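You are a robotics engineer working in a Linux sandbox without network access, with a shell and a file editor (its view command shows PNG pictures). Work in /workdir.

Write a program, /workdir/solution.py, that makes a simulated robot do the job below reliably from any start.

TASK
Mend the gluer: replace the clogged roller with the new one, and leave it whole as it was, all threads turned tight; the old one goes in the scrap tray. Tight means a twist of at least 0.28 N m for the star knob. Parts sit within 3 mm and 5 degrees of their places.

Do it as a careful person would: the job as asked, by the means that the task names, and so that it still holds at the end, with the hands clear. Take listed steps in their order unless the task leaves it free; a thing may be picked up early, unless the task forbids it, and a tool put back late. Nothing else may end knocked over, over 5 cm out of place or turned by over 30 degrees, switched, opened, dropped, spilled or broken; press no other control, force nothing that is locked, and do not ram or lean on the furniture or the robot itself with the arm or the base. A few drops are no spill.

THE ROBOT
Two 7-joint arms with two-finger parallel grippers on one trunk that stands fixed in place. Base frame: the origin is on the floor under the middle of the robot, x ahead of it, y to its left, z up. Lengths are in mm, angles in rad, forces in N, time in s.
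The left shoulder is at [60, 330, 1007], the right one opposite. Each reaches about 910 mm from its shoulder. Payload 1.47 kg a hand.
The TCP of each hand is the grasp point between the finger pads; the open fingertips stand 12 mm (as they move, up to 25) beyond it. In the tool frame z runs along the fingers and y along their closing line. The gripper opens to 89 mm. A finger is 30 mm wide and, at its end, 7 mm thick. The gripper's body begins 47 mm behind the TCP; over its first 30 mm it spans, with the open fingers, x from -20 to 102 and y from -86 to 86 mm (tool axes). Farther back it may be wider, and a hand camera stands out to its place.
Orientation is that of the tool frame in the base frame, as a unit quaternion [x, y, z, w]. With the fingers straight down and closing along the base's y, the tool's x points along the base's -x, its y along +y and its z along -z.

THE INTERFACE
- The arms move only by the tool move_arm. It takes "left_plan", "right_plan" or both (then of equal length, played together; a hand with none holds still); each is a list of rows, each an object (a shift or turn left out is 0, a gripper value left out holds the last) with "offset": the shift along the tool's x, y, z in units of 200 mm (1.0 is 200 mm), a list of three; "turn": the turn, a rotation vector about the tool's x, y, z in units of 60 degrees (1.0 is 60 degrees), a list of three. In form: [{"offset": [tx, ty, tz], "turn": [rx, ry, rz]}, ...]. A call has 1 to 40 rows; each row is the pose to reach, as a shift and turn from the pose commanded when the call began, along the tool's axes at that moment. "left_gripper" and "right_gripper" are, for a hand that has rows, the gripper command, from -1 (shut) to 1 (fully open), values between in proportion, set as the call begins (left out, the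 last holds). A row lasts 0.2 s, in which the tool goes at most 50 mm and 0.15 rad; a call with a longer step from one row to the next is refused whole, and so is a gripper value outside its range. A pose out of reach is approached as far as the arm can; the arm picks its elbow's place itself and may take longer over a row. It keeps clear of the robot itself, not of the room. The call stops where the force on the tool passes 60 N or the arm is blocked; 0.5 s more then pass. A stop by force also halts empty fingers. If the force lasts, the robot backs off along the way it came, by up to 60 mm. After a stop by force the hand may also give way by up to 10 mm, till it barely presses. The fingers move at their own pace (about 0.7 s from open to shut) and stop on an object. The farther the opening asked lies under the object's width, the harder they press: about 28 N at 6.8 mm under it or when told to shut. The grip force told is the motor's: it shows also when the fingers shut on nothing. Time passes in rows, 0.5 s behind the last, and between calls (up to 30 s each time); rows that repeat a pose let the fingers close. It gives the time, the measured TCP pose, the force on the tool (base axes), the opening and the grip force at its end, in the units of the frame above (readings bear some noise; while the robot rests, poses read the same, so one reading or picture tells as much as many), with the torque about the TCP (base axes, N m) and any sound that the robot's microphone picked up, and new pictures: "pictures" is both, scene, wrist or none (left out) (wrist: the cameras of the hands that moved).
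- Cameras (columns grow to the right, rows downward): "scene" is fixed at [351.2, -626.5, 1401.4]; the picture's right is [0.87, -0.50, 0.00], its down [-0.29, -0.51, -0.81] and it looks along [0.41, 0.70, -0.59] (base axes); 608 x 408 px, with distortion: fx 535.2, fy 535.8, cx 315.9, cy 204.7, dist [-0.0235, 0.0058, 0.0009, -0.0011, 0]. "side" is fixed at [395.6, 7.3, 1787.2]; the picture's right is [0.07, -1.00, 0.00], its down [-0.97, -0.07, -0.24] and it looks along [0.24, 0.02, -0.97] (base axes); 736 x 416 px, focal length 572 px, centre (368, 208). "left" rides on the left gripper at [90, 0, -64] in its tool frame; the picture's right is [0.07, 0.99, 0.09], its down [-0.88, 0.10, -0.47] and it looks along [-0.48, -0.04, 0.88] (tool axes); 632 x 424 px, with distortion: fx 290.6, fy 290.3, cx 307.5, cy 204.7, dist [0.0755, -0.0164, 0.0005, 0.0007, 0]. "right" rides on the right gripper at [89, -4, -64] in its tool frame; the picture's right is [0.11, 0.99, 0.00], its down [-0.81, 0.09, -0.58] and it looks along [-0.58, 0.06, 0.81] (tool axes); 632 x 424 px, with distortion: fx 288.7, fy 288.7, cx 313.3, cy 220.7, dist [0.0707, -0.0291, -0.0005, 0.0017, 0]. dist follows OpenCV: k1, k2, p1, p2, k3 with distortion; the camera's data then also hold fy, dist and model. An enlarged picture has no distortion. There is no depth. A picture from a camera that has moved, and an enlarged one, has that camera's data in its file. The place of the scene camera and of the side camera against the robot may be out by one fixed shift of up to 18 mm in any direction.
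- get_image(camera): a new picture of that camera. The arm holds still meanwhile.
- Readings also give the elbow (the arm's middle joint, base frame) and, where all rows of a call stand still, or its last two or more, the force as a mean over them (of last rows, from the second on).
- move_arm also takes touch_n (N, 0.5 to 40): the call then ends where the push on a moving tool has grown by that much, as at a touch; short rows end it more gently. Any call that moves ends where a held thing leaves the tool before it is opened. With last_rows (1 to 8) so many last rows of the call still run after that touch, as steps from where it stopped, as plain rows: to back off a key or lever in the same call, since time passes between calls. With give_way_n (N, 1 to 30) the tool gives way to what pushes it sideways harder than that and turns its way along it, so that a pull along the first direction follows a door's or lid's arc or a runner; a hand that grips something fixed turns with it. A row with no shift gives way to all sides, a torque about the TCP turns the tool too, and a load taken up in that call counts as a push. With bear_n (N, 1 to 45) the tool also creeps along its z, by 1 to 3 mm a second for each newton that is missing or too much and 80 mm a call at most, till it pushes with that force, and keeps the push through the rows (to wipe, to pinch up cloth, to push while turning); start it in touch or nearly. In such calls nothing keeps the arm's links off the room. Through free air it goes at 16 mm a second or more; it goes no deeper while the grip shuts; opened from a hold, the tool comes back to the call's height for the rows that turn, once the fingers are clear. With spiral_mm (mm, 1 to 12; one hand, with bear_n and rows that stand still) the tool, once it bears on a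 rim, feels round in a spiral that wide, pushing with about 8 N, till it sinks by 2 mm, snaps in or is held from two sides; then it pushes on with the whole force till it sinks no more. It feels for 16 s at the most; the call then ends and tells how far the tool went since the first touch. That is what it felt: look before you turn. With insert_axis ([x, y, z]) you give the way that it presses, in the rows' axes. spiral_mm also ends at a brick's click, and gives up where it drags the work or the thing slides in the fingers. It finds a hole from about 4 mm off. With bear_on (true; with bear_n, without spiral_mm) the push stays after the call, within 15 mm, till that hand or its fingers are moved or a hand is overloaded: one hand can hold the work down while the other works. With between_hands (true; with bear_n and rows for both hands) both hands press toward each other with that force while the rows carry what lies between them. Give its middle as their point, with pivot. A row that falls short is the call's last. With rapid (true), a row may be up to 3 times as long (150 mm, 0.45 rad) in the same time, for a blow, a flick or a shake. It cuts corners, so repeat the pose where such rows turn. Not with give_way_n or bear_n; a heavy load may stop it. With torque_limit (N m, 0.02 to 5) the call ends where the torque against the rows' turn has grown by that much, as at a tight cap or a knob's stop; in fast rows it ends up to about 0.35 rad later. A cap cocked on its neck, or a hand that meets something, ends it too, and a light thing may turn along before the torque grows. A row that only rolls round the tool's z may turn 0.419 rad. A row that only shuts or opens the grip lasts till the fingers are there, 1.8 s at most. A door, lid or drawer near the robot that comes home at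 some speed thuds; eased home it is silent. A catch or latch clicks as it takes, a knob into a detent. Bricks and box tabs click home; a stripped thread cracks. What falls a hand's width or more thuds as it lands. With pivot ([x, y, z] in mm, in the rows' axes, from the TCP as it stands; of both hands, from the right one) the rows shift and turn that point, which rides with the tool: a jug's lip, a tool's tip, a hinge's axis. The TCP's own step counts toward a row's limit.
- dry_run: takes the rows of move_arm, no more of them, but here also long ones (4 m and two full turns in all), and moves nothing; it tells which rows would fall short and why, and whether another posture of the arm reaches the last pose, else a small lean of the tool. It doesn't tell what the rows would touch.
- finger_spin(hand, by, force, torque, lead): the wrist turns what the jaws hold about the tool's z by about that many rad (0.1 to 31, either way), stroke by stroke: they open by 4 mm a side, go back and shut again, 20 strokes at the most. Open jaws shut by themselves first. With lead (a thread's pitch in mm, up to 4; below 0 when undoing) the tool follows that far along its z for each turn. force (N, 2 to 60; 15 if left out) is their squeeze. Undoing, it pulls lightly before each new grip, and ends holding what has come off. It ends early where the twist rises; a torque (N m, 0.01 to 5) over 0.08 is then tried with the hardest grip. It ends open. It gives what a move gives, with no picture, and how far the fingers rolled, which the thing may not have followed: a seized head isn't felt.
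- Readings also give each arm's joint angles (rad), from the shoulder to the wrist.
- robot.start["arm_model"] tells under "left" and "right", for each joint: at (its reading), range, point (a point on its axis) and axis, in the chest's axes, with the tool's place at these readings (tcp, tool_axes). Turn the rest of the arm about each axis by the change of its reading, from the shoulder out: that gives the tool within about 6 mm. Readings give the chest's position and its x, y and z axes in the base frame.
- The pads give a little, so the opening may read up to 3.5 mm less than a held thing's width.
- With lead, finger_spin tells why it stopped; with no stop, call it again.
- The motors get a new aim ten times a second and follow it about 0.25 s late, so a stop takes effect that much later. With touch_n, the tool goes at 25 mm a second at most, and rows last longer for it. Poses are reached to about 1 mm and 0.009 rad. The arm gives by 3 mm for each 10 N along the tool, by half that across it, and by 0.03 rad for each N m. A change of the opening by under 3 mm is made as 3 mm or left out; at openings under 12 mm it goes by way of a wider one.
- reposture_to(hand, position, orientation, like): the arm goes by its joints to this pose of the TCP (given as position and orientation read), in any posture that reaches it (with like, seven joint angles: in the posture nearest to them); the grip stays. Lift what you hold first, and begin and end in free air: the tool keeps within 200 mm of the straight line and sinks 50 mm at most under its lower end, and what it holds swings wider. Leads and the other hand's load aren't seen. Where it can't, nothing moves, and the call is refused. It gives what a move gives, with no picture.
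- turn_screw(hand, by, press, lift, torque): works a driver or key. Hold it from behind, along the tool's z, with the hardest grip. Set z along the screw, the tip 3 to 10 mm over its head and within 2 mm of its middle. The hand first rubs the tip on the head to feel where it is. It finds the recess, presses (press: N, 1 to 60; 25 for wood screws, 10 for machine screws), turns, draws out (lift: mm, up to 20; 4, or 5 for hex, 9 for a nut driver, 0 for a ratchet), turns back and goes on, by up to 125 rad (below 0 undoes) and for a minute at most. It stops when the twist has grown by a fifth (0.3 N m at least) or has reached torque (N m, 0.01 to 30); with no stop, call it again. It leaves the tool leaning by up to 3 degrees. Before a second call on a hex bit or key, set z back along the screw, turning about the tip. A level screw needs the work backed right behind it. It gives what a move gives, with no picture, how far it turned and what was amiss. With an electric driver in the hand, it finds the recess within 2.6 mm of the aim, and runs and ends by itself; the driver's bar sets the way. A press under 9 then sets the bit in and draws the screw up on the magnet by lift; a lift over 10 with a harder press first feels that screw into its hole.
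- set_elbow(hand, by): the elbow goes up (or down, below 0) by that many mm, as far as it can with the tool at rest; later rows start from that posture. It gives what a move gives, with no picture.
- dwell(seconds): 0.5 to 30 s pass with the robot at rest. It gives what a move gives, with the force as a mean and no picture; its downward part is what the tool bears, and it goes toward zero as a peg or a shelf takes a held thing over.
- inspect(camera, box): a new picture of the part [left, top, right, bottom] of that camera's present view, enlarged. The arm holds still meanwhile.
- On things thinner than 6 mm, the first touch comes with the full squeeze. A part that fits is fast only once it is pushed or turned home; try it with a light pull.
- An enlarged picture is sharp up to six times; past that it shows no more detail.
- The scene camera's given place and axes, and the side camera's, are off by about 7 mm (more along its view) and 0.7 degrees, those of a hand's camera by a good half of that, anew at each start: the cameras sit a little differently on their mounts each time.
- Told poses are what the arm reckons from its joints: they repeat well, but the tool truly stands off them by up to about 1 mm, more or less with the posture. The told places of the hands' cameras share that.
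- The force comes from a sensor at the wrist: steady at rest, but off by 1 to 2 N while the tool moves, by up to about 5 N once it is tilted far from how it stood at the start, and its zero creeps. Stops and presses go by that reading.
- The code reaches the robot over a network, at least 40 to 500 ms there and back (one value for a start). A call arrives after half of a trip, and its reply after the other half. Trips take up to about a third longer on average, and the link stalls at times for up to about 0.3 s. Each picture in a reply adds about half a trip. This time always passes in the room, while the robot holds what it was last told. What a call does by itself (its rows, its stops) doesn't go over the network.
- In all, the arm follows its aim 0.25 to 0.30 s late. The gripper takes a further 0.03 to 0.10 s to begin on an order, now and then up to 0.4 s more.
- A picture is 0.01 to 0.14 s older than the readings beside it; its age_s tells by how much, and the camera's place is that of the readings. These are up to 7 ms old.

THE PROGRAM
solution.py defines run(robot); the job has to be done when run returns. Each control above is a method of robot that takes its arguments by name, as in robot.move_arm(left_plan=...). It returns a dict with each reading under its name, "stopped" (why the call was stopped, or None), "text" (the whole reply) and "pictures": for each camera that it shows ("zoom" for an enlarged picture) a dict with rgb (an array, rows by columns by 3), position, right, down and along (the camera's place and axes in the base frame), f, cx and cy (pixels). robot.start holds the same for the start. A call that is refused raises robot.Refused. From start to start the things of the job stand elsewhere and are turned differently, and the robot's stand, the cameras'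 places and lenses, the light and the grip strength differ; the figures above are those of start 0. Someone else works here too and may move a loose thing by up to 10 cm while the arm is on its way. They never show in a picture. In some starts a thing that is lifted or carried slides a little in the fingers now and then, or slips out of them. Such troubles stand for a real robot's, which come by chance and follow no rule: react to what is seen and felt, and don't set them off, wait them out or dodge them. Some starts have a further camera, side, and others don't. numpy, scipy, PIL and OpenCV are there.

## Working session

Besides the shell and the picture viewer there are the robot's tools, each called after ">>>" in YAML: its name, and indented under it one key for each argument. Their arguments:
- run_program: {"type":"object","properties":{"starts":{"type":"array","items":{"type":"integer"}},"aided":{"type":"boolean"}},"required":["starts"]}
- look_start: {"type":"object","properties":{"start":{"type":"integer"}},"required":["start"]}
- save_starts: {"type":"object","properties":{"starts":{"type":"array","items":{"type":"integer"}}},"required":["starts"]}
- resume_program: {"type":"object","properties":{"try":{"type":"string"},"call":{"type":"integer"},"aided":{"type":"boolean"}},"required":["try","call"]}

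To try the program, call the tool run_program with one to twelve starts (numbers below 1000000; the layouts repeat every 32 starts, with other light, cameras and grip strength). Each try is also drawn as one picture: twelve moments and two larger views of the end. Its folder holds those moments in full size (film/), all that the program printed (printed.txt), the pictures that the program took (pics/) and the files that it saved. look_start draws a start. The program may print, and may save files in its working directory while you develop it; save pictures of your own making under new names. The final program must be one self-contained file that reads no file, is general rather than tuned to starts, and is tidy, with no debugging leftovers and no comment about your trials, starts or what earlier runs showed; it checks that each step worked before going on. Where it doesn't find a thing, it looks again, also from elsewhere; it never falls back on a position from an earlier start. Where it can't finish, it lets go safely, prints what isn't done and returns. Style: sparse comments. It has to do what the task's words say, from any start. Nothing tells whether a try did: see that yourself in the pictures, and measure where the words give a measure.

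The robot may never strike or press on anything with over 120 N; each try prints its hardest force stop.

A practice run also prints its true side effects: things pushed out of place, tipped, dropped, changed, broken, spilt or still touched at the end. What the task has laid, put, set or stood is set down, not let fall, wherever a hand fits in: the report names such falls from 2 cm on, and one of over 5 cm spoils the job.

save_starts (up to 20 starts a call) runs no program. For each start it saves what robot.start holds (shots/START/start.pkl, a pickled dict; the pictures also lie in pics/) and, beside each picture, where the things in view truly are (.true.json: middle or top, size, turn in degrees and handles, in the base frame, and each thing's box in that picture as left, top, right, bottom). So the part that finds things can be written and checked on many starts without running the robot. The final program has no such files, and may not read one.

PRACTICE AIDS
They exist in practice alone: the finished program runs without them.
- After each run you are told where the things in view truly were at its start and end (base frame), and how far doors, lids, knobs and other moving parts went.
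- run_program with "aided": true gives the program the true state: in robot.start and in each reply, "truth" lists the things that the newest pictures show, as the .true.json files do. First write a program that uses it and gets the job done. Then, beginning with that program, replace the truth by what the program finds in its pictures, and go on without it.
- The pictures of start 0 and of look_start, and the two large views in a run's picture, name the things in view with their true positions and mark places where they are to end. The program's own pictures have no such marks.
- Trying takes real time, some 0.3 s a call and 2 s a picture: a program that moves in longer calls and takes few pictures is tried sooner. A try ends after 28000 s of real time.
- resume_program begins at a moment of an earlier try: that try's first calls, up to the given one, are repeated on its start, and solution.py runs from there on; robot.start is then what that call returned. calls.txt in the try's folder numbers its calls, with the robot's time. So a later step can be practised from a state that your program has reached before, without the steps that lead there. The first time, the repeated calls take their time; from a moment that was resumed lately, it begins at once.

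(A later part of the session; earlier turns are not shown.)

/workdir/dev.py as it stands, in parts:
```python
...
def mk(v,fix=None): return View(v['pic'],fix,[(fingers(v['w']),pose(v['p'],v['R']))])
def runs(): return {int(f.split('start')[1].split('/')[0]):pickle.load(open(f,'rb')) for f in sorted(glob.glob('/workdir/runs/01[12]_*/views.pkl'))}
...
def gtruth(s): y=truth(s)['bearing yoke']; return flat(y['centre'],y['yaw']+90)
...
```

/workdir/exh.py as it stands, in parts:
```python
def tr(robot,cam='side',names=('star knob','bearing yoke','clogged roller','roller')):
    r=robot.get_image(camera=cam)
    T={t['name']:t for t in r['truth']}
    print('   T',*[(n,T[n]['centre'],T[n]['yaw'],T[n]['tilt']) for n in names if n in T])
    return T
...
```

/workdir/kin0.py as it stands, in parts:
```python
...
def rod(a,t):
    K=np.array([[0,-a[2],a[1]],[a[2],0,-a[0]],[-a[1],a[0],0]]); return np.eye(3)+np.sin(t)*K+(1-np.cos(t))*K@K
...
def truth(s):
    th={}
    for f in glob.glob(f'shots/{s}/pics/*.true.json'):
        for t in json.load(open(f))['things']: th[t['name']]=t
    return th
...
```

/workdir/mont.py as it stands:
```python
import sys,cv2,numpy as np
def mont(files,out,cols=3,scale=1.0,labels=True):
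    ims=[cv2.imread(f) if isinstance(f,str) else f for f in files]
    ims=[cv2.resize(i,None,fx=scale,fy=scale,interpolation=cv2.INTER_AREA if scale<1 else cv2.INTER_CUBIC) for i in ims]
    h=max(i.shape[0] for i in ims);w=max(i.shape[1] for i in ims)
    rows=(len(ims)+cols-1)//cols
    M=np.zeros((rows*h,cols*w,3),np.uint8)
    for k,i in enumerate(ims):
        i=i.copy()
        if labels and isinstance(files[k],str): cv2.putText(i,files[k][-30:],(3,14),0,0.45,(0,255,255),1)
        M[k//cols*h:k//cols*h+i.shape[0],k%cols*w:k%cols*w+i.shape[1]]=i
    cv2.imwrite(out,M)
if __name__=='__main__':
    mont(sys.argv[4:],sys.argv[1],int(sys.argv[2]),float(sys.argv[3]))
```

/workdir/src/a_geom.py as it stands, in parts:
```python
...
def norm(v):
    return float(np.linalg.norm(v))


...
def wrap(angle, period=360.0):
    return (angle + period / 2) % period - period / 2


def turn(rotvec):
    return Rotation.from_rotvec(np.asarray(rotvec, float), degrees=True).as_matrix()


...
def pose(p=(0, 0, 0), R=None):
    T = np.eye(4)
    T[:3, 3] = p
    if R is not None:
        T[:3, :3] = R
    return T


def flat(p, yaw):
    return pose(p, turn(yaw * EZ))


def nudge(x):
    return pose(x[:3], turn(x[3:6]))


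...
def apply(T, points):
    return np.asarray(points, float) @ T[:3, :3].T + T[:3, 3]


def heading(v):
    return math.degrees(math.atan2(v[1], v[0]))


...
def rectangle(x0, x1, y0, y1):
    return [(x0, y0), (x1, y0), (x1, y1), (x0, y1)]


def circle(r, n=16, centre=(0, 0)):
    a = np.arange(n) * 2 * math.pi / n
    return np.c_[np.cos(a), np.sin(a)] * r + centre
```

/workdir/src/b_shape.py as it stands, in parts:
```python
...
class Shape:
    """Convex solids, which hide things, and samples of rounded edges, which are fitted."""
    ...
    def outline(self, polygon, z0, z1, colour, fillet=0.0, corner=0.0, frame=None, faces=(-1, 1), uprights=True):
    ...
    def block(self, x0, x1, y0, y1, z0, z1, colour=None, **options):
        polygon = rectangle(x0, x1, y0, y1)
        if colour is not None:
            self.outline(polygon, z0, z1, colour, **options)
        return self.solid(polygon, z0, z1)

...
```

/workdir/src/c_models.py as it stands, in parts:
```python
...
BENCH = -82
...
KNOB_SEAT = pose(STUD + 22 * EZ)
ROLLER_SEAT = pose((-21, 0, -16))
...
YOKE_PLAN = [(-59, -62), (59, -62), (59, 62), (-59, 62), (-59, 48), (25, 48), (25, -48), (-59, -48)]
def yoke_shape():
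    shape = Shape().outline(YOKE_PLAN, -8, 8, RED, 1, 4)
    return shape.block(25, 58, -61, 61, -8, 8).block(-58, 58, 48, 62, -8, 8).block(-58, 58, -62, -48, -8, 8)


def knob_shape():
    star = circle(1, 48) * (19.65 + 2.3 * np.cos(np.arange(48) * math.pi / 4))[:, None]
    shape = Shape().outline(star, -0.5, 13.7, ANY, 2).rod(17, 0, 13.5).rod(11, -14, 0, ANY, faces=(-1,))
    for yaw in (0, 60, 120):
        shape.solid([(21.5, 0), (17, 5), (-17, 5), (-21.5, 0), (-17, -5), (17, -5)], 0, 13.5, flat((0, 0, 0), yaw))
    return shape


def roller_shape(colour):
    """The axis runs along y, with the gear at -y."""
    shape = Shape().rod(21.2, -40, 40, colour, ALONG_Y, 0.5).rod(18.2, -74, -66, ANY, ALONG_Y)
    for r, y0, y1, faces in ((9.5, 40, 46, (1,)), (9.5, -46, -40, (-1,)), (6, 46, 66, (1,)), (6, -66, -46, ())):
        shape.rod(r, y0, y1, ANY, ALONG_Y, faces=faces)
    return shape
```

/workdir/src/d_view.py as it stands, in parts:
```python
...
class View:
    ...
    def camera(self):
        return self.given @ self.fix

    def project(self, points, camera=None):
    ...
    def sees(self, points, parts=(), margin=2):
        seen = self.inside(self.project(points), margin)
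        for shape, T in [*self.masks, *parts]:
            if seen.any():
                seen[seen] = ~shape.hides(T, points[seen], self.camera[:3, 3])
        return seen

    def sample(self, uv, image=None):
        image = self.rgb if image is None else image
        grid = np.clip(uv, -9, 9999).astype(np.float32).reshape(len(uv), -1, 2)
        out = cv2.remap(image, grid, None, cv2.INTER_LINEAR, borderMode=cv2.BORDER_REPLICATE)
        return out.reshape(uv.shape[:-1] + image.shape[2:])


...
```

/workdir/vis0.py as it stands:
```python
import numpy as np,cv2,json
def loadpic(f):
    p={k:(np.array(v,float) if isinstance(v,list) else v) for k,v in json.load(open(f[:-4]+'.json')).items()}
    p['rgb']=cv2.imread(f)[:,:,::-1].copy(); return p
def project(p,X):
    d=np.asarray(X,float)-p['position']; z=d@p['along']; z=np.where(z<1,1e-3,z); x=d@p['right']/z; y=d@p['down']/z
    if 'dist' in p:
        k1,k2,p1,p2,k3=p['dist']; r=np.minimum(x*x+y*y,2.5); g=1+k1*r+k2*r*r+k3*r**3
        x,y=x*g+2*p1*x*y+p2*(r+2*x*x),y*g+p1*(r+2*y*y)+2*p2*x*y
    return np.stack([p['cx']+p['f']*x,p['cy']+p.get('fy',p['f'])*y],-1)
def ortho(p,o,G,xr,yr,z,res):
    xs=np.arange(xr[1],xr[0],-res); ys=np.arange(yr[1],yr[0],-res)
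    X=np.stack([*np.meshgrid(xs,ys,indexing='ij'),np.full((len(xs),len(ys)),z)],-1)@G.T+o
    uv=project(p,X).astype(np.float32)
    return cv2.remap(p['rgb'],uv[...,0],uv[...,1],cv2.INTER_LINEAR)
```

View /workdir/v/a.png

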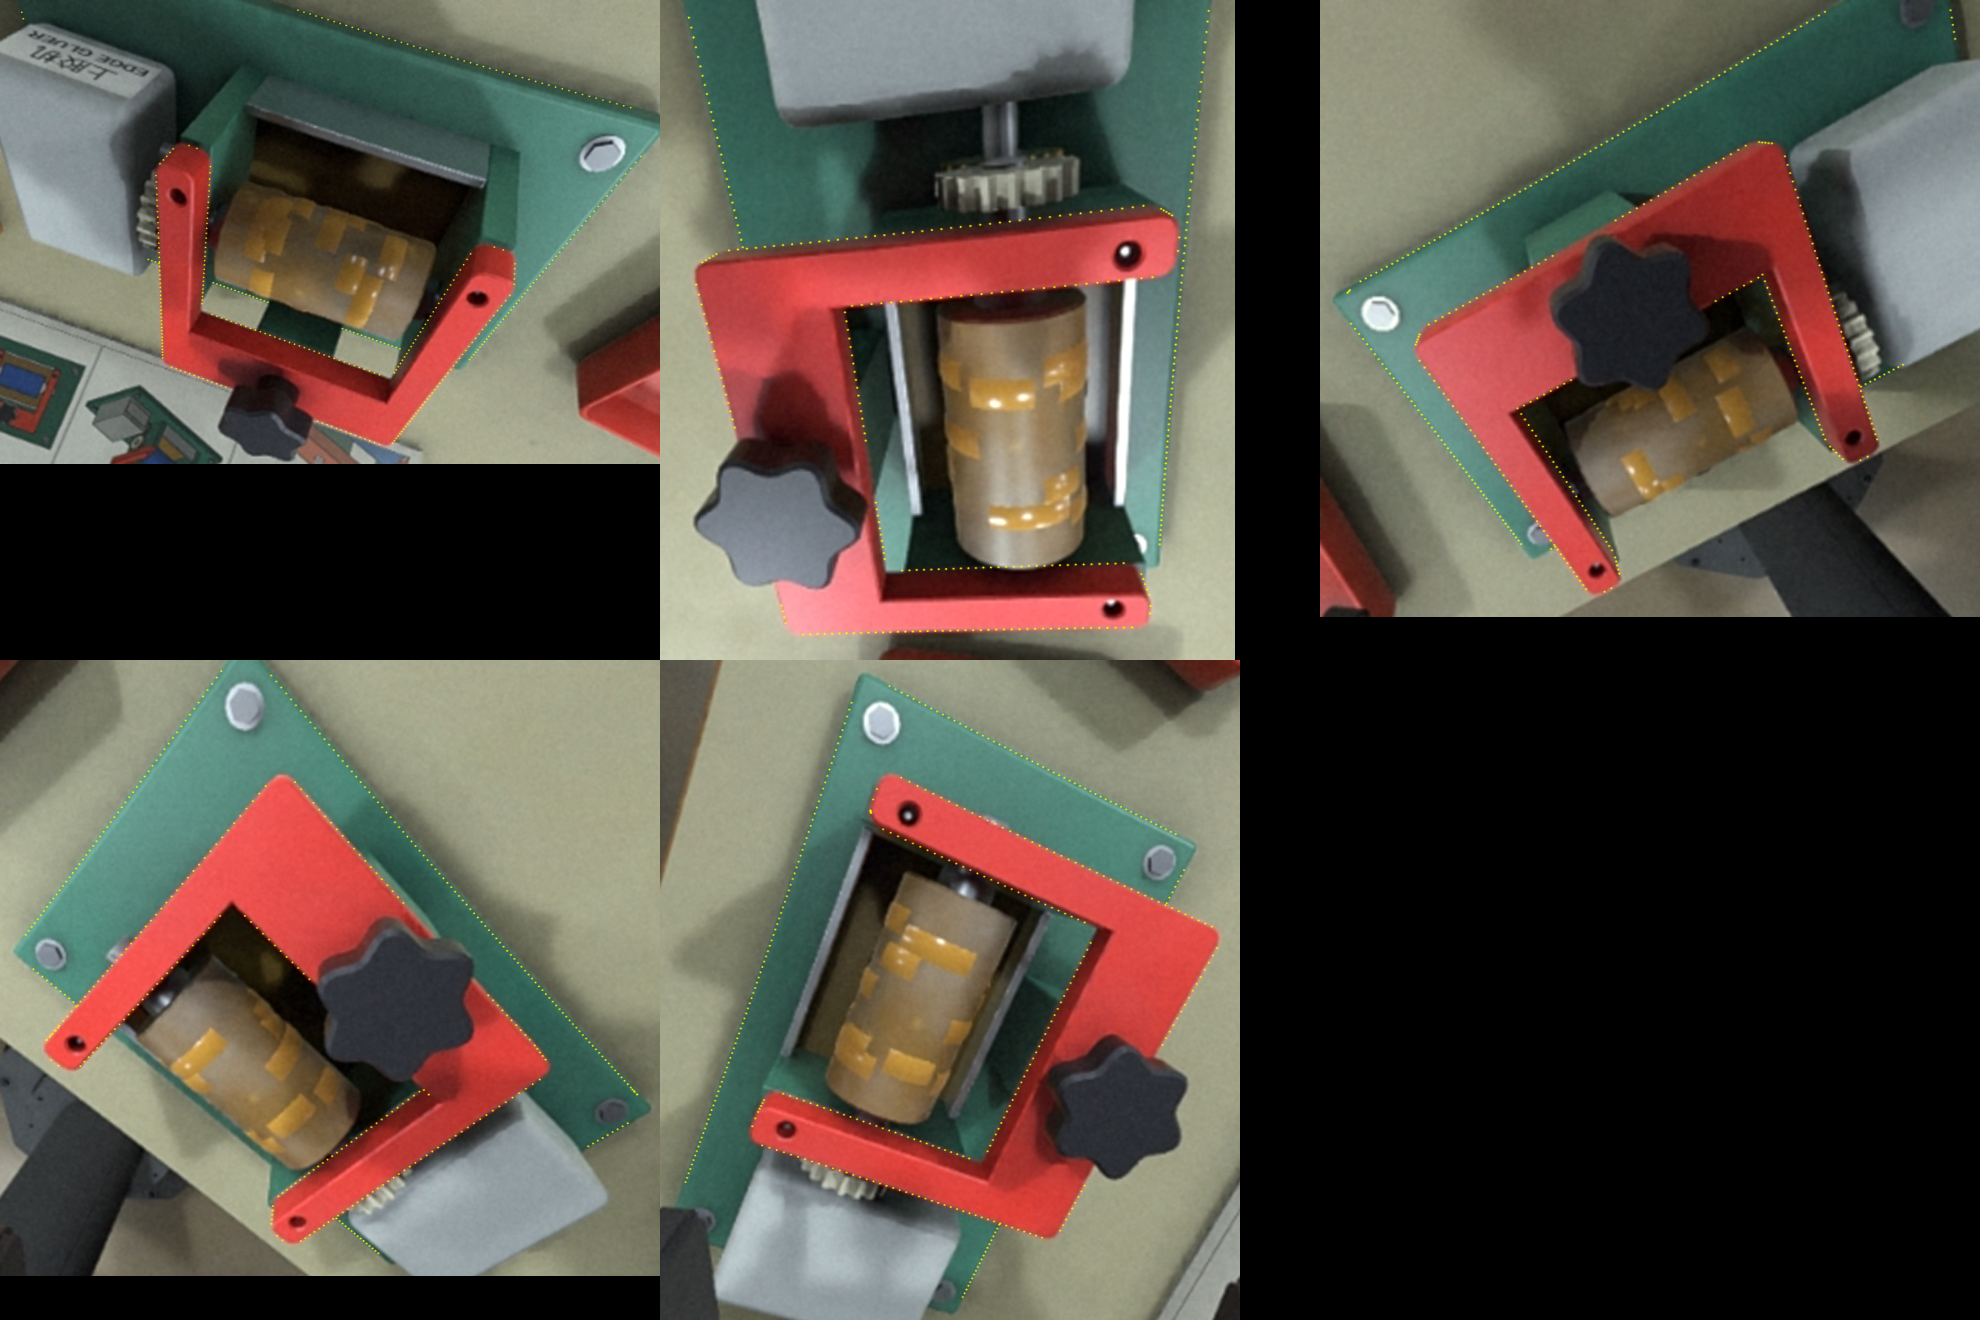

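```bash
cd /workdir && cat >> src/c_models.py <<'E'


def frame_shape():
    shape = Shape().block(-82, 73, -164, 99, BENCH, -71, GREEN, fillet=1, corner=6)
    shape.block(-61, 19, 48, 60, -71, -8).block(-61, 19, -60, -48, -71, -8).block(-60, 19, -48, 48, -71, -36)
    return shape.block(25, 58, -19, 19, -71, -8).block(-52, 42, -160, -94, -71, -22)


def tray_shape():
    return Shape().outline(rectangle(-100, 100, -65, 65), -17.5, 17.5, RED, 1, 8)


def redness(r, g, b):
    return (r - g - np.maximum(g - b, 0)) / (r + g) / 0.2


def blueness(r, g, b):
    return (b - np.maximum(r, g)) / (b + np.maximum(r, g)) / 0.15 - 0.6


def brownness(r, g, b):
    return np.minimum(r - b, 3 * (g - b)) / (r + b) / 0.1 - np.clip(redness(r, g, b) - 0.5, 0, 9) * 2


def darkness(r, g, b):
    colour = np.std([r, g, b], axis=0) / np.mean([r, g, b], axis=0)
    return np.maximum((0.75 - g) / 0.4, (b - r) / (b + r) / 0.12) - np.clip(colour - 0.25, 0, 9) * 8


class Part:
    """A loose thing: its shape, its plan view and colour, how high its middle rests and how wide it is gripped."""

    def __init__(self, name, shape, plan, period, tone, rest, width=0.0):
        self.name, self.shape, self.plan, self.period = name, shape, np.asarray(plan, float), period
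        self.tone, self.rest, self.width = tone, rest, width
        self.pose = None


FRAME = frame_shape()
YOKE = Part("yoke", yoke_shape(), YOKE_PLAN, 360, redness, 8, 34)
KNOB = Part("knob", knob_shape(), circle(21), 60, darkness, 14, 39)
OLD = Part("clogged roller", roller_shape(ANY), rectangle(-21, 21, -40, 40), 180, brownness, 21, 41.5)
NEW = Part("new roller", roller_shape(BLUE), rectangle(-21, 21, -40, 40), 180, blueness, 21, 41.5)
TRAY = Part("scrap tray", tray_shape(), rectangle(-100, 100, -65, 65), 180, redness, 17.5)
E
cat > src/e_find.py <<'E'
# ---------------------------------------------------------------- finding things

def overhead(view, centre, radius, cell):
    """The picture laid out on the level square round `centre`: points, colours, and which are in sight."""
    steps = np.arange(-radius, radius + 0.1, cell)
    points = centre + np.stack([*np.meshgrid(steps, steps), np.zeros((len(steps),) * 2)], -1)
    seen = view.sees(points.reshape(-1, 3)).reshape(points.shape[:2])
    return points, view.sample(view.project(points), cv2.GaussianBlur(view.rgb, (0, 0), 1)) + 4, seen


def stencil(plan, yaw, cell):
    half = int((np.linalg.norm(plan, axis=1).max() + 12) / cell) + 1
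    inside = np.zeros((2 * half + 1,) * 2, np.uint8)
    corners = plan @ turn(yaw * EZ)[:2, :2].T / cell + half
    cv2.fillPoly(inside, [np.round(corners * 16).astype(np.int32)], 1, shift=4)
    gap = cv2.distanceTransform(1 - inside, cv2.DIST_L2, 3) * cell
    ring = (gap > 2) & (gap < 12)
    return (inside / inside.sum() - ring / ring.sum()).astype(np.float32)


def candidates(view, part, centre, radius, count=3, cell=2.5):
    """The likeliest poses of a part that lies level at the height of `centre`, with their scores."""
    points, rgb, seen = overhead(view, centre, radius + np.linalg.norm(part.plan, axis=1).max() + 12, cell)
    if seen.sum() < 100:
        return []
    light = rgb[seen][rgb[seen][:, 1] >= np.median(rgb[seen][:, 1])]
    tone = np.clip(part.tone(*np.moveaxis(rgb / np.median(light, axis=0), -1, 0)), 0, 1) * seen
    yaws = np.arange(0, part.period, 10)
    scores = np.array([cv2.filter2D(tone.astype(np.float32), -1, stencil(part.plan, yaw, cell)) for yaw in yaws])
    best = scores.max(0) * (np.linalg.norm(points - centre, axis=2) <= radius)
    found = []
    while len(found) < count and best.max() > 0.2:
        i = np.unravel_index(best.argmax(), best.shape)
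        found.append((float(best[i]), flat(points[i], yaws[scores[:, i[0], i[1]].argmax()])))
        best[np.linalg.norm(points - points[i], axis=2) < 20] = 0
    return found


def refine(views, part, guess, spread=(8, 8, 6, 1, 1, 8), reaches=(12, 8, 5, 4, 3, 2.5), others=()):
    x, share = fit(views, lambda x: [(part.shape, guess @ nudge(x))], spread, reaches, others)
    return guess @ nudge(x), share


def find(views, part, centre, radius, others=(), spread=(8, 8, 6, 1, 1, 8)):
    """The best-fitting pose of a part near `centre`, and how well it fits."""
    guesses = sorted((c for view in views for c in candidates(view, part, centre, radius)), key=lambda c: -c[0])
    turns = {KNOB: (0, 20, 40), OLD: (0, 180), NEW: (0, 180)}.get(part, (0,))
    best = None, 0.0
    for score, guess in guesses[:4]:
        for yaw in turns:
            T, share = refine(views, part, guess @ flat((0, 0, 0), yaw), spread, others=others)
            if share > best[1]:
                best = T, share
        if best[1] > 0.75:
            break
    return best


def gluer_parts(G):
    return [(YOKE.shape, G), (FRAME, G)]


def gluer_clutter(G):
    return [(OLD.shape, G @ ROLLER_SEAT), (Shape().rod(23, -14, 18), G @ KNOB_SEAT)]


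def find_gluer(view, centre):
    """The pose of the assembled gluer in one view, tried over a range of heights, and how well it fits."""
    guesses = [c for dz in range(-90, 91, 30) for c in candidates(view, YOKE, centre + dz * EZ, 330, 1, 4)]
    best = None, 0.0
    for score, G in sorted(guesses, key=lambda c: -c[0])[:4]:
        for reaches in ((14, 10, 7), (6, 4, 3, 2.5)):
            x, share = fit([view], lambda x: gluer_parts(G @ flat(x[:3], x[3])), (25, 25, 25, 10), reaches,
                           gluer_clutter(G))
            G = G @ flat(x[:3], x[3])
        if share > best[1]:
            best = G, share
    return best
E
cat > t9.py <<'E'
from dev import *
C=pickle.load(open('cal.pkl','rb')); D=runs()
def err(T,U,per=360): d=inv(U)@T; return np.r_[d[:3,3],wrap(heading(d[:3,0]),per)]
for s,V in D.items():
    G=gtruth(s); tr=truth(s)
    for v in V[:2]:
        t=time.time(); T,sh=find_gluer(mk(v),vec(650,0,820)); print(s,v['side'],'gluer',None if T is None else err(T,G),'%.2f %.1fs'%(sh,time.time()-t))
    U=flat(tr['scrap tray']['centre'],tr['scrap tray']['yaw'])
    for vs in ([V[0]],[v for v in V if v['tag']=='tray']):
        t=time.time(); T,sh=find([mk(v,C[s,'left'][1]) for v in vs],TRAY,apply(G,(0,280,BENCH+17)),250); print('   tray',None if T is None else err(T,U,180),'%.2f %.1fs'%(sh,time.time()-t))
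    k=tr['roller']; U=flat(k['centre'],k['yaw']+90)@pose((0,5,0))
    for vs in ([V[1]],[v for v in V if v['tag']=='roller']):
        vs=[mk(v,C[s,'right'][1]) for v in vs]
        t=time.time(); T,sh=find(vs,NEW,apply(G,(0,-300,BENCH+28)),250); print('   new',None if T is None else err(T,U),'%.2f %.1fs'%(sh,time.time()-t),'flip %.2f'%refine(vs,NEW,T@flat((0,0,0),180))[1],[round(c[0],2) for c in candidates(vs[0],NEW,apply(G,(0,-300,BENCH+28)),250)])
E
python3 t9.py
```

```text
0 left gluer [-1.74  1.26  1.84  0.05] 0.97 0.7s
0 right gluer [-2.76 -1.    7.85 -0.19] 0.84 0.7s
   tray [-45.69 -25.87 -11.8  -89.7 ] 0.36 0.2s
   tray [-0.47 -0.98  0.64  0.18] 1.00 0.2s
   new [ 0.92 -2.86 -4.49  0.09] 0.86 0.1s flip 0.74 [0.71, 0.61, 0.53]
   new [-0.75 -0.2  -0.01 -0.  ] 0.77 0.3s flip 0.66 [0.85, 0.61, 0.58]
13 left gluer [-1.59 -3.63 -1.45  0.71] 0.99 0.6s
13 right gluer None 0.00 0.5sTraceback (most recent call last):
  File "/workdir/t9.py", line 8, in <module>
    U=flat(tr['scrap tray']['centre'],tr['scrap tray']['yaw'])
           ~~^^^^^^^^^^^^^^
KeyError: 'scrap tray'
```

```bash
cd /workdir && sed -i "s/G=gtruth(s); tr=truth(s)/G=gtruth(s); tr={t['name']:t for v in V for t in v['truth']}/" t9.py && python3 t9.py; cat > t10.py <<'E'
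from dev import *
D=runs(); ims=[]
for s,V in D.items():
    G=gtruth(s)
    for v,c in ((V[0],(0,150,BENCH+17)),(V[1],(0,-200,BENCH+28))):
        points,rgb,seen=overhead(mk(v),apply(G,c),300,2.5)
        light = rgb[seen][rgb[seen][:, 1] >= np.median(rgb[seen][:, 1])]
        n=np.moveaxis(rgb/np.median(light,axis=0),-1,0)
        t=[np.clip(f(*n),0,1)*seen for f in (redness,blueness,brownness,darkness)]
        ims.append(np.clip(rgb[...,::-1]*seen[...,None],0,255).astype(np.uint8))
        ims.append((np.stack([t[1],t[2],t[0]],-1)*255).astype(np.uint8))
mont(ims,'v/a.png',8)
E
python3 t10.py
```

```text
0 left gluer [-1.74  1.26  1.84  0.05] 0.97 0.7s
0 right gluer [-2.76 -1.    7.85 -0.19] 0.84 0.7s
   tray [-45.69 -25.87 -11.8  -89.7 ] 0.36 0.2s
   tray [-0.47 -0.98  0.64  0.18] 1.00 0.2s
   new [ 0.92 -2.86 -4.49  0.09] 0.86 0.1s flip 0.74 [0.71, 0.61, 0.53]
   new [-0.75 -0.2  -0.01 -0.  ] 0.77 0.3s flip 0.66 [0.85, 0.61, 0.58]
13 left gluer [-1.59 -3.63 -1.45  0.71] 0.99 0.7s
13 right gluer None 0.00 0.6s
   tray [ 31.64 -22.08 -11.08  89.71] 0.41 0.2s
   tray [-0.58 -0.41  0.36 -0.09] 0.95 0.2s
   new [ 2.71 -2.61 -4.12 -0.2 ] 0.83 0.1s flip 0.69 [0.63, 0.48, 0.44]
   new [ 0.03  1.34 -0.39  0.05] 0.74 0.4s flip 0.65 [0.83, 0.59, 0.59]
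17 left gluer [-2.04 -3.61  1.52 -0.33] 0.99 0.7s
17 right gluer [-2.1   6.11  4.32 -0.38] 0.93 0.7s
   tray [-32.58 -22.32  -9.81  89.44] 0.40 0.2s
   tray [ 0.17 -1.42 -1.22 -0.64] 0.78 0.2s
   new [ 5.38  3.12 -4.62  0.02] 0.94 0.2s flip 0.71 [0.64, 0.58, 0.55]
   new [ 1.75  0.24 -0.54 -0.6 ] 0.86 0.3s flip 0.65 [0.81, 0.63, 0.55]
22 left gluer [ 45.86 -25.49 -34.14  89.94] 0.47 0.7s
22 right gluer [-3.19 -1.67 -0.92  0.22] 0.82 0.8s
   tray [-33.99 -26.71  -9.34 -89.33] 0.40 0.2s
   tray [-0.05 -0.19  0.24  0.58] 0.89 0.3s
   new [-0.71  0.85 -0.87 -0.3 ] 0.80 0.2s flip 0.64 [0.66, 0.45, 0.44]
   new [ 0.32  0.23  0.17 -0.27] 0.77 0.3s flip 0.61 [0.84, 0.57, 0.53]
25 left gluer [ 2.6   3.2   0.75 -0.55] 0.99 0.7s
25 right gluer [255.04 -53.65 -30.19  26.12] 0.16 0.7s
   tray [ 33.78 -15.22 -11.83  89.44] 0.42 0.2s
   tray [-0.33  1.53  1.03 -0.28] 0.94 0.3s
   new [ -9.37  10.66   4.19 -24.5 ] 0.29 0.2s flip 0.37 [0.31, 0.29, 0.26]
   new [ 0.13  0.02 -0.24  0.33] 0.86 0.3s flip 0.70 [0.74, 0.56, 0.52]
28 left gluer [-133.64  297.69   67.85   -6.75] 0.21 0.7s
28 right gluer [ 2.3  -1.75 -1.41  0.5 ] 0.86 0.7s
   tray [-1.79  1.51  0.7   0.07] 0.90 0.2s
   tray [-0.54  0.16  0.59  0.26] 1.00 0.3s
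   new [ 1.3  -2.2  -4.75 -0.45] 0.79 0.2s flip 0.71 [0.76, 0.63, 0.58]
   new [-0.05  1.03  0.15 -0.49] 0.86 0.3s flip 0.72 [0.79, 0.64, 0.58]
31 left gluer [ 30.27 -26.36 -41.42  89.82] 0.48 0.7s
31 right gluer [ 1.74  5.17 -2.42 -0.23] 0.90 0.7s
   tray [ 0.27  1.58 -0.58 -0.28] 0.89 0.1s
   tray [ 0.37  0.47  0.33 -0.15] 0.93 0.2s
   new [ 1.43 -0.62 -1.73 -0.09] 0.81 0.2s flip 0.72 [0.8, 0.52, 0.52]
   new [ 0.29  0.05  0.15 -0.27] 0.89 0.3s flip 0.74 [0.81, 0.57, 0.53]
6 left gluer [ 0.01  3.83 -2.09 -0.75] 0.98 0.7s
6 right gluer [264.6  -64.4  -21.55  49.6 ] 0.25 0.6s
   tray [ 0.17  2.    0.   -0.49] 0.87 0.1s
   tray [-0.32 -0.18  0.75 -0.57] 0.94 0.2s
   new [-0.13  1.29 -3.43  0.06] 0.82 0.2s flip 0.68 [0.79, 0.66, 0.61]
   new [-0.06  0.01 -1.01 -0.02] 0.84 0.2s flip 0.67 [0.85, 0.62, 0.6]
```

View /workdir/v/a.png

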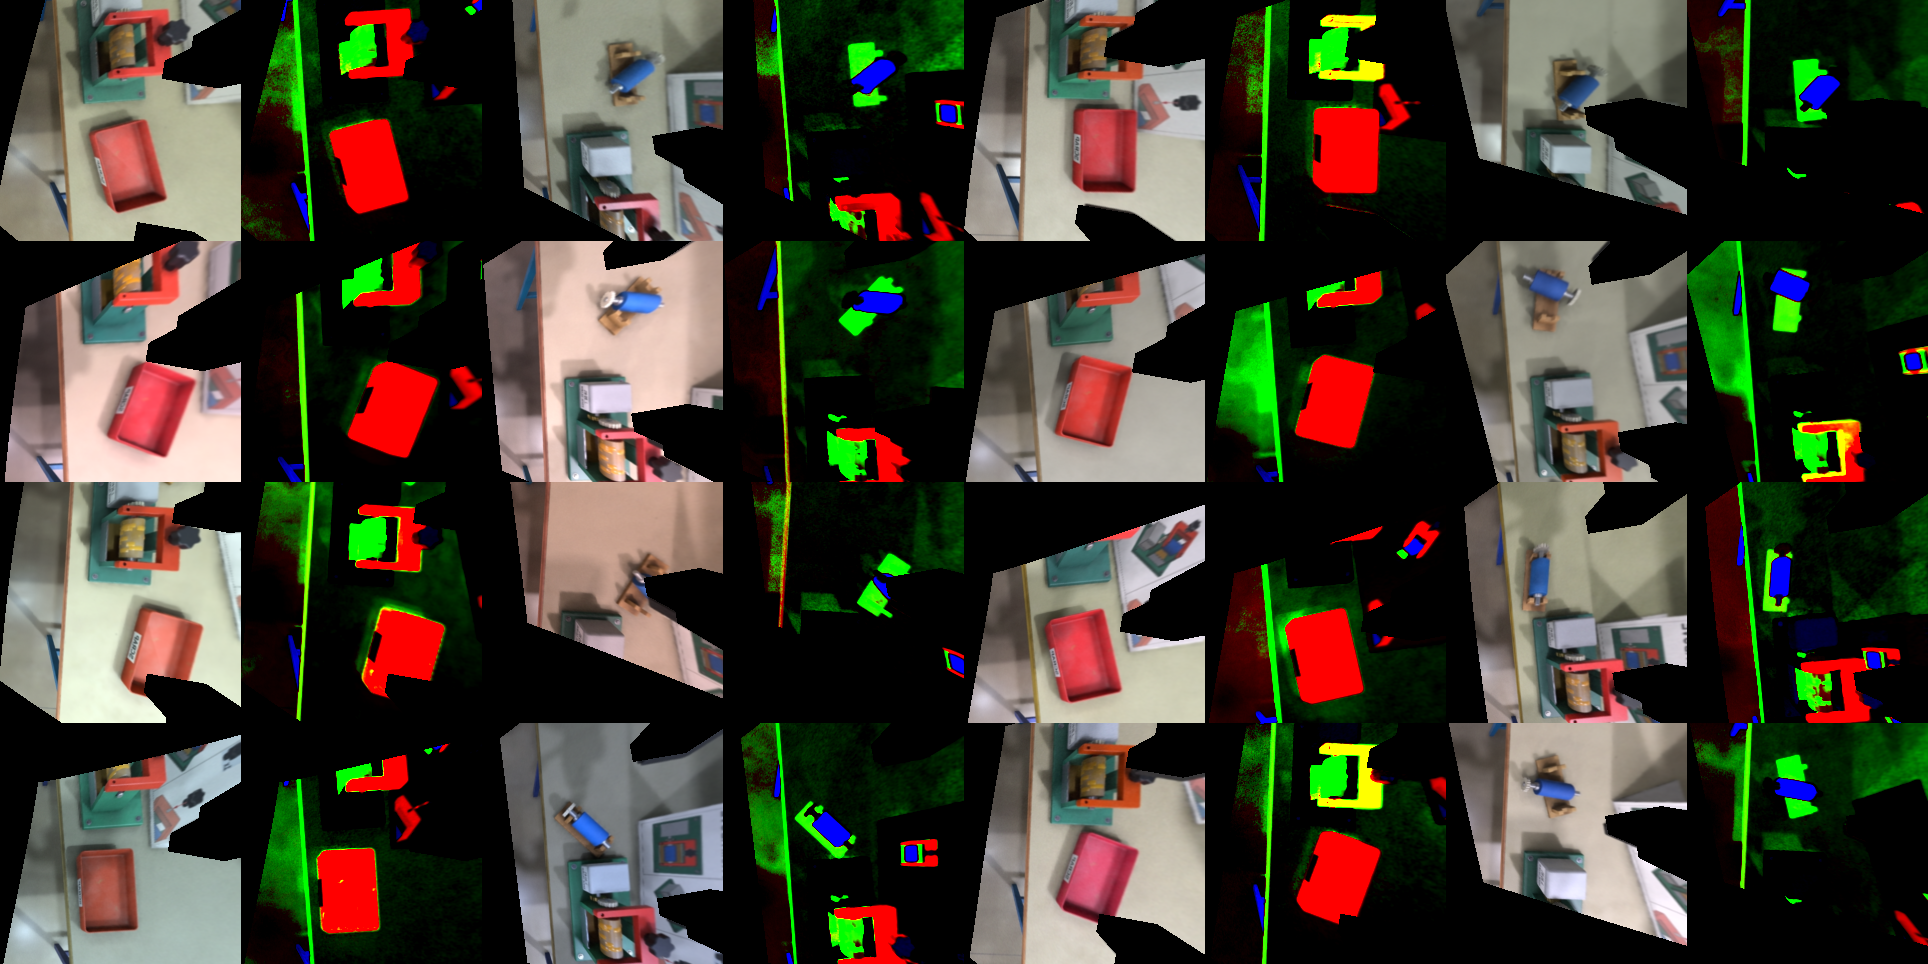

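```bash
cd /workdir && python3 - <<'E'
s=open('src/e_find.py').read()
s=s.replace('''    half = int((np.linalg.norm(plan, axis=1).max() + 12) / cell) + 1
''','''    size = np.linalg.norm(plan, axis=1).max()
    half = int(1.3 * size / cell) + 2
''').replace("ring = (gap > 2) & (gap < 12)","ring = (gap > 2) & (gap < 0.3 * size + 2)")
s=s.replace('''    points, rgb, seen = overhead(view, centre, radius + np.linalg.norm(part.plan, axis=1).max() + 12, cell)
''','''    size = np.linalg.norm(part.plan, axis=1).max()
    points, rgb, seen = overhead(view, centre, radius + 1.3 * size, cell)
''').replace("axis=2) < 20] = 0","axis=2) < 0.7 * size] = 0")
s=s.replace('''def find(views''','''def teeth(views, T):
    """How ribbed the pictures are where a roller at this pose has its gear."""
    ribs = [0.0]
    for view in views:
        eye = apply(inv(T), view.camera[:3, 3])
        a = math.atan2(eye[2], eye[0]) + np.radians(np.arange(-60, 61, 3))
        rim = apply(T, np.array([np.c_[17.5 * np.cos(a), 0 * a + y, 17.5 * np.sin(a)] for y in (-72, -70, -68)]))
        if view.sees(rim[1], [(NEW.shape, T)]).mean() > 0.7:
            light = np.log(view.sample(view.project(rim)).mean((0, 2)) + 20)
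            ribs.append(np.median(abs(light[3:] - light[:-3])))
    return max(ribs)


def find(views''')
open('src/e_find.py','w').write(s)
s=open('t9.py').read()
s=s.replace("'flip %.2f'%refine(vs,NEW,T@flat((0,0,0),180))[1]","'teeth',np.array([[teeth([v],T),teeth([v],T@flat((0,0,0),180))] for v in vs]).ravel()*100")
open('t9.py','w').write(s)
E
python3 t9.py
```

```text
0 left gluer [-1.74  1.26  1.84  0.05] 0.97 0.7s
0 right gluer [-2.75 -1.    7.85 -0.19] 0.85 0.7s
   tray [-7.31  4.17 -6.85  0.01] 0.83 0.2s
   tray [-0.47 -0.98  0.64  0.18] 1.00 0.3s
   new [ 0.81 -2.7  -4.29  0.09] 0.86 0.2s teeth [6.2  6.21] [0.78, 0.49, 0.47]
   new [-0.75 -0.2  -0.01 -0.  ] 0.77 0.3s teeth [12.4   0.67  7.76  0.71] [0.87, 0.49, 0.49]
13 left gluer [-1.59 -3.63 -1.45  0.71] 0.99 0.7s
13 right gluer None 0.00 0.6s
   tray [-2.78  1.93 -1.46  0.15] 0.91 0.2s
   tray [-0.58 -0.41  0.37 -0.09] 0.95 0.3s
   new [ 2.49 -2.46 -3.86 -0.23] 0.84 0.2s teeth [ 8.65 12.7 ] [0.72, 0.4, 0.39]
   new [ 0.02  1.34 -0.39  0.05] 0.74 0.4s teeth [13.11  2.73 10.21  0.97] [0.86, 0.5, 0.45]
17 left gluer [-2.05 -3.61  1.53 -0.33] 0.99 0.7s
17 right gluer [-2.1   6.11  4.32 -0.38] 0.93 0.7s
   tray [ 1.6   3.01 -1.75 -0.85] 0.89 0.2s
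   tray [ 0.17 -1.42 -1.23 -0.64] 0.78 0.3s
   new [ 5.63  3.5  -5.    0.06] 0.94 0.2s teeth [1.91 0.39] [0.7, 0.5, 0.44]
   new [ 1.75  0.24 -0.54 -0.59] 0.86 0.3s teeth [5.81 0.53 4.7  0.63] [0.85, 0.49, 0.43]
22 left gluer [ 45.83 -25.46 -34.11  89.93] 0.47 0.7s
22 right gluer [-3.19 -1.67 -0.92  0.21] 0.82 0.7s
   tray [-0.07  2.44 -2.14  0.38] 0.89 0.2s
   tray [-0.05 -0.19  0.23  0.58] 0.89 0.3s
   new [-0.76  0.85 -0.92 -0.23] 0.80 0.2s teeth [3.2  1.11] [0.74, 0.37, 0.36]
   new [ 0.32  0.23  0.16 -0.27] 0.77 0.3s teeth [ 5.97  0.67 21.79  0.4 ] [0.87, 0.45, 0.44]
25 left gluer [ 2.6   3.2   0.75 -0.55] 0.99 0.7s
25 right gluer [ 194.55 -181.42   36.61  111.39] 0.29 0.7s
   tray [-0.41  6.28 -1.62 -0.55] 0.91 0.1s
   tray [-0.33  1.53  1.03 -0.28] 0.94 0.2s
   new [ 0.4  -0.9   0.6   0.02] 0.93 0.2s teeth [ 0.   15.11] [0.31, 0.23]
   new [ 0.13  0.02 -0.24  0.34] 0.87 0.3s teeth [5.36 3.66 9.77 2.7 ] [0.81, 0.47, 0.44]
28 left gluer [-22.72 325.38 -46.46  83.16] 0.27 0.7s
28 right gluer [ 2.3  -1.75 -1.41  0.5 ] 0.86 0.7s
   tray [-1.8   1.4   0.85  0.08] 0.89 0.1s
   tray [-0.54  0.16  0.59  0.26] 1.00 0.3s
   new [ 1.34 -2.25 -4.85 -0.45] 0.79 0.1s teeth [7.13 8.65] [0.8, 0.49, 0.48]
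   new [-0.05  1.03  0.15 -0.49] 0.86 0.3s teeth [11.93  4.08  6.16  2.2 ] [0.83, 0.51, 0.48]
31 left gluer [ 81.75 -65.72 -90.03  89.78] 0.27 0.6s
31 right gluer [ 1.74  5.17 -2.41 -0.23] 0.90 0.7s
   tray [ 0.26  1.55 -0.52 -0.26] 0.89 0.1s
   tray [ 0.37  0.47  0.33 -0.15] 0.93 0.2s
   new [ 1.45 -0.62 -1.78 -0.08] 0.81 0.1s teeth [4.64 3.37] [0.85, 0.44, 0.43]
   new [ 0.29  0.05  0.15 -0.28] 0.89 0.3s teeth [ 4.98  3.2  11.04  2.22] [0.86, 0.47, 0.45]
6 left gluer [ 0.01  3.83 -2.1  -0.75] 0.98 0.7s
6 right gluer [264.6  -64.4  -21.55  49.61] 0.25 0.6s
   tray [ 0.21  1.73  0.31 -0.51] 0.87 0.2s
   tray [-0.33 -0.18  0.75 -0.57] 0.94 0.3s
   new [-0.13  1.5  -3.75  0.07] 0.82 0.1s teeth [22.82  0.41] [0.83, 0.5, 0.48]
   new [-0.06  0.01 -1.01 -0.02] 0.85 0.3s teeth [15.63  0.48 13.25  0.66] [0.88, 0.5, 0.46]
```

>>> save_starts:
  starts: [32,57,61,89]

```text
shots/32: start.pkl, pics/000_scene.true.json, pics/000_right.true.json, pics/000_left.true.json, pics/000_side.true.json
shots/57: start.pkl, pics/000_scene.true.json, pics/000_right.true.json, pics/000_left.true.json, pics/000_side.true.json
shots/61: start.pkl, pics/000_scene.true.json, pics/000_right.true.json, pics/000_left.true.json, pics/000_side.true.json
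shots/89: start.pkl, pics/000_scene.true.json, pics/000_right.true.json, pics/000_left.true.json, pics/000_side.true.json
```

```bash
cd /workdir && cat > t11.py <<'E'
from dev import *
for s in (0,32,25,57,89,29,61):
    T=truth(s); print(s,[(n[:8],T[n]['centre'],T[n]['yaw']) for n in ('bearing yoke','roller','scrap tray','star knob') if n in T])
DOWN=np.diag([-1.,1,-1])
def wr(sg,T):
    d=vec(60,330*sg,1007)-(T[:3,3]-247*T[:3,2]); h=d@T[:3,2]
    return math.hypot(math.sqrt(d@d-h*h)-76,h)
def need(sg,R,p,rolls,lim=630):
    for r in sorted(rolls,key=abs):
        T=R@pose(R=turn(r*EY))@pose((0,0,13),turn(p*EX)@turn(90*EZ)@DOWN)
        if max(wr(sg,T),wr(sg,pose(40*EZ)@T)-8)<lim: return r
for s in range(32):
    T=truth(s); G=gtruth(s); k=T['roller']; o=[]
    for fl in (0,180):
        R=flat(k['centre'],k['yaw']+90+fl); best=None
        for p in sorted(range(-30,31,2),key=abs):
            a=need(-1,R,p,range(-30,31,2)); b=need(-1,G@ROLLER_SEAT,p,range(-12,13,2))
            if a is not None and b is not None:
                c=max(math.hypot(p,a),math.hypot(p,b))
                if best is None or c<best[0]: best=(round(c),p,a,b)
        o.append(best)
    old=min([(round(math.hypot(p,r)),p,r) for p in range(-30,31,2) for r in [need(1,G@ROLLER_SEAT,p,range(-12,13,2))] if r is not None])
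    yk=[min([abs(p) for p in range(-40,41) if wr(sg,G@pose((42,0,17),turn(p*EX)@turn(90*EZ)@DOWN))<630] or [99]) for sg in (1,-1)]
    kn=[round(wr(sg,G@pose((42,0,35),DOWN))) for sg in (1,-1)]
    print(s,G[:3,3],'new',o,'old',old,'yoke',yk,'knob',kn)
E
python3 t11.py
```

```text
0 [('bearing ', [635.0, 66.0, 822.0], -94.0), ('roller', [696.0, -246.0, 768.0], -38.0), ('scrap tr', [660.0, 324.0, 758.0], -105.0), ('star kno', [677.0, 63.0, 845.0], -130.0)]
32 [('bearing ', [635.0, 66.0, 822.0], -94.0), ('roller', [696.0, -246.0, 768.0], -38.0), ('star kno', [677.0, 63.0, 845.0], -130.0)]
25 [('bearing ', [645.0, 171.0, 813.0], -86.0), ('roller', [794.0, -59.0, 759.0], 48.0), ('star kno', [687.0, 174.0, 837.0], 145.0)]
57 [('bearing ', [645.0, 171.0, 813.0], -86.0), ('roller', [794.0, -59.0, 759.0], 48.0), ('scrap tr', [728.0, 444.0, 749.0], -74.0), ('star kno', [687.0, 174.0, 837.0], 145.0)]
89 [('bearing ', [645.0, 171.0, 813.0], -86.0), ('roller', [794.0, -59.0, 759.0], 48.0), ('star kno', [687.0, 174.0, 837.0], 145.0)]
29 [('bearing ', [635.0, 186.0, 812.0], -83.0), ('roller', [757.0, -62.0, 758.0], -161.0), ('scrap tr', [574.0, 460.0, 748.0], -76.0), ('star kno', [676.0, 191.0, 835.0], 107.0)]
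61 [('bearing ', [635.0, 186.0, 812.0], -83.0), ('roller', [757.0, -62.0, 758.0], -161.0), ('scrap tr', [574.0, 460.0, 748.0], -76.0), ('star kno', [676.0, 191.0, 835.0], 107.0)]
0 [635.  66. 822.] new [(0, 0, 0, 0), (0, 0, 0, 0)] old (0, 0, 0) yoke [0, 12] knob [604, 663]
1 [632.  93. 822.] new [(0, 0, 0, 0), (0, 0, 0, 0)] old (0, 0, 0) yoke [0, 19] knob [590, 676]
2 [655.  69. 823.] new [(0, 0, 0, 0), (0, 0, 0, 0)] old (0, 0, 0) yoke [0, 27] knob [620, 683]
3 [652.  -1. 818.] new [(0, 0, 0, 0), (0, 0, 0, 0)] old (0, 0, 0) yoke [6, 9] knob [645, 646]
4 [620. 174. 818.] new [(8, 2, -2, -8), (8, 2, 2, -8)] old (0, 0, 0) yoke [0, 99] knob [552, 718]
5 [647.  83. 825.] new [(2, 0, 2, 0), (2, 0, -2, 0)] old (0, 0, 0) yoke [0, 28] knob [607, 685]
6 [645. 143. 821.] new [(7, 4, 0, -6), (7, 4, 0, -6)] old (0, 0, 0) yoke [0, 99] knob [586, 717]
7 [638. 108. 823.] new [(2, 0, 0, -2), (2, 0, 0, -2)] old (0, 0, 0) yoke [0, 23] knob [591, 689]
8 [605. 138. 813.] new [(0, 0, 0, 0), (0, 0, 0, 0)] old (0, 0, 0) yoke [0, 22] knob [548, 682]
9 [627. -23. 817.] new [(0, 0, 0, 0), (0, 0, 0, 0)] old (0, 0, 0) yoke [3, 0] knob [636, 611]
10 [637.  92. 829.] new [(7, -4, -6, -2), (6, 6, 0, 0)] old (0, 0, 0) yoke [0, 24] knob [596, 682]
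11 [637.  63. 818.] new [(0, 0, 0, 0), (0, 0, 0, 0)] old (0, 0, 0) yoke [0, 15] knob [605, 664]
12 [628.  57. 815.] new [(0, 0, 0, 0), (0, 0, 0, 0)] old (0, 0, 0) yoke [0, 11] knob [598, 654]
13 [696. 123. 818.] new [(14, 8, -4, -12), (14, 8, 0, -12)] old (0, 0, 0) yoke [6, 99] knob [639, 746]
14 [643.  16. 823.] new [(6, -4, -4, 0), (6, 4, 4, 0)] old (0, 0, 0) yoke [0, 7] knob [631, 646]
15 [659. -29. 829.] new [(0, 0, 0, 0), (0, 0, 0, 0)] old (0, 0, 0) yoke [16, 6] knob [666, 641]
16 [623. -54. 826.] new [(0, 0, 0, 0), (0, 0, 0, 0)] old (0, 0, 0) yoke [9, 0] knob [650, 597]
17 [683. -52. 822.] new [(0, 0, 0, 0), (0, 0, 0, 0)] old (3, -2, -2) yoke [99, 11] knob [698, 651]
18 [660. -10. 815.] new [(3, 2, -2, 0), (3, -2, 2, 0)] old (0, 0, 0) yoke [16, 7] knob [658, 646]
19 [652. 146. 825.] new [(10, 2, -10, -10), (9, 4, 8, -8)] old (0, 0, 0) yoke [0, 99] knob [591, 726]
20 [604. 198. 829.] new [(9, 4, 0, -8), (9, 4, 0, -8)] old (0, 0, 0) yoke [0, 99] knob [534, 724]
21 [625. 103. 830.] new [(0, 0, 0, 0), (0, 0, 0, 0)] old (0, 0, 0) yoke [0, 24] knob [580, 680]
22 [642. -83. 812.] new [(0, 0, 0, 0), (0, 0, 0, 0)] old (0, 0, 0) yoke [27, 0] knob [680, 600]
23 [623.  41. 819.] new [(0, 0, 0, 0), (0, 0, 0, 0)] old (0, 0, 0) yoke [0, 5] knob [601, 642]
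24 [631. 165. 816.] new [(8, 6, 0, -6), (8, 6, 0, -6)] old (0, 0, 0) yoke [0, 99] knob [566, 719]
25 [645. 171. 813.] new [None, (20, 18, -8, -2)] old (0, 0, 0) yoke [0, 99] knob [577, 734]
26 [661.  -7. 826.] new [(0, 0, 0, 0), (0, 0, 0, 0)] old (0, 0, 0) yoke [19, 8] knob [660, 649]
27 [603. 185. 830.] new [(7, 4, 0, -6), (7, 4, 0, -6)] old (0, 0, 0) yoke [0, 38] knob [536, 713]
28 [ 634. -104.  831.] new [(0, 0, 0, 0), (0, 0, 0, 0)] old (0, 0, 0) yoke [31, 0] knob [688, 588]
29 [635. 186. 812.] new [(13, 10, 0, -8), None] old (0, 0, 0) yoke [0, 99] knob [563, 737]
30 [648.  21. 830.] new [(0, 0, 0, 0), (0, 0, 0, 0)] old (0, 0, 0) yoke [1, 11] knob [634, 654]
31 [621. -70. 823.] new [(0, 0, 0, 0), (0, 0, 0, 0)] old (0, 0, 0) yoke [12, 0] knob [657, 588]
```

```bash
cd /workdir && cat >> src/e_find.py <<'E'


def chroma(rgb):
    return np.log(rgb[..., [0, 2]] / rgb[..., 1:2])


def bench_chroma(views, G):
    rim = Shape().outline(rectangle(-94, 85, -176, 111), 0, BENCH, ANY, faces=(1,), uprights=False).edges[:, :3]
    rim, parts = apply(G, rim), gluer_parts(G) + gluer_clutter(G)
    return np.median(np.concatenate([chroma(v.sample(v.project(rim)) + 4)[v.sees(rim, parts)] for v in views]), axis=0)


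class Bench:
    """A map of where the bench was bare when last seen."""
    CELL = 5

    def __init__(self, G):
        x, y = np.meshgrid(np.arange(-250, 400, self.CELL), np.arange(-850, 850, self.CELL))
        self.points = apply(G, np.stack([x, y, np.full(x.shape, BENCH)], -1))
        self.bare = np.zeros(x.shape, bool)

    def update(self, view, colour):
        eye = view.camera[:3, 3] - self.points
        seen = eye[..., 2] > 0.45 * np.linalg.norm(eye, axis=2)
        seen[seen] = view.sees(self.points[seen], margin=6)
        rgb = cv2.GaussianBlur(view.rgb, (0, 0), 1.5) + 4
        light, window = np.log(rgb[..., 1]), np.ones((5, 5))
        plain = cv2.dilate(light, window) - cv2.erode(light, window) < 0.16
        plain &= (np.linalg.norm(chroma(rgb) - colour, axis=2) < 0.08) & (rgb[..., 1] > 45)
        self.bare[seen] = (view.sample(view.project(self.points), plain.astype(np.float32)) > 0.5)[seen]

    def room(self):
        """For each cell, the distance to the nearest thing, edge or place not yet seen."""
        taken = np.pad(~self.bare, 1, constant_values=True).astype(np.uint8)
        _, labels, stats, _ = cv2.connectedComponentsWithStats(taken)
        taken[stats[labels, cv2.CC_STAT_AREA] <= 4] = 0
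        return cv2.distanceTransform(1 - taken, cv2.DIST_L2, 5)[1:-1, 1:-1] * self.CELL
E
cat > t12.py <<'E'
from dev import *
C=pickle.load(open('cal.pkl','rb')); D=runs(); ims=[]
for s,V in D.items():
    G=gtruth(s); B=Bench(G)
    col={side:bench_chroma([mk(v,C[s,side][1]) for v in V if v['tag']=='cal' and v['side']==side],G) for side in('left','right')}
    pic=np.zeros(B.bare.shape+(3,),np.uint8); t=time.time()
    for v in V:
        if v['tag']!='cal':
            w=mk(v,C[s,v['side']][1]); B.update(w,col[v['side']])
            eye=w.camera[:3,3]-B.points; seen=eye[...,2]>.45*np.linalg.norm(eye,axis=2); seen[seen]=w.sees(B.points[seen],margin=6)
            pic[seen]=w.sample(w.project(B.points))[seen][:,::-1]
    r=B.room(); print(s,col,time.time()-t)
    m=np.stack([B.bare*120,np.clip(r*2,0,255),(r>90)*255],-1).astype(np.uint8)
    ims+=[np.rot90(i,1)[:,::-1].copy() for i in(pic,m)]
mont(ims,'v/a.png',4,1.45)
E
python3 t12.py
```

```text
0 {'left': array([-0.02, -0.17], dtype=float32), 'right': array([-0.03, -0.11], dtype=float32)} 0.30265116691589355
13 {'left': array([ 0.01, -0.1 ], dtype=float32), 'right': array([-0.04, -0.12], dtype=float32)} 0.2754812240600586
17 {'left': array([ 0.14, -0.06], dtype=float32), 'right': array([ 0.14, -0.06], dtype=float32)} 0.2785804271697998
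22 {'left': array([ 0.01, -0.05], dtype=float32), 'right': array([ 0.01, -0.09], dtype=float32)} 0.3101468086242676
25 {'left': array([-0.04, -0.13], dtype=float32), 'right': array([ 0.21, -0.12], dtype=float32)} 0.2866394519805908
28 {'left': array([-0.  , -0.12], dtype=float32), 'right': array([ 0.01, -0.14], dtype=float32)} 0.30339717864990234
31 {'left': array([-0.12, -0.04], dtype=float32), 'right': array([-0.04,  0.02], dtype=float32)} 0.3071403503417969
6 {'left': array([ 0.03, -0.09], dtype=float32), 'right': array([ 0.06, -0.07], dtype=float32)} 0.30214476585388184
```

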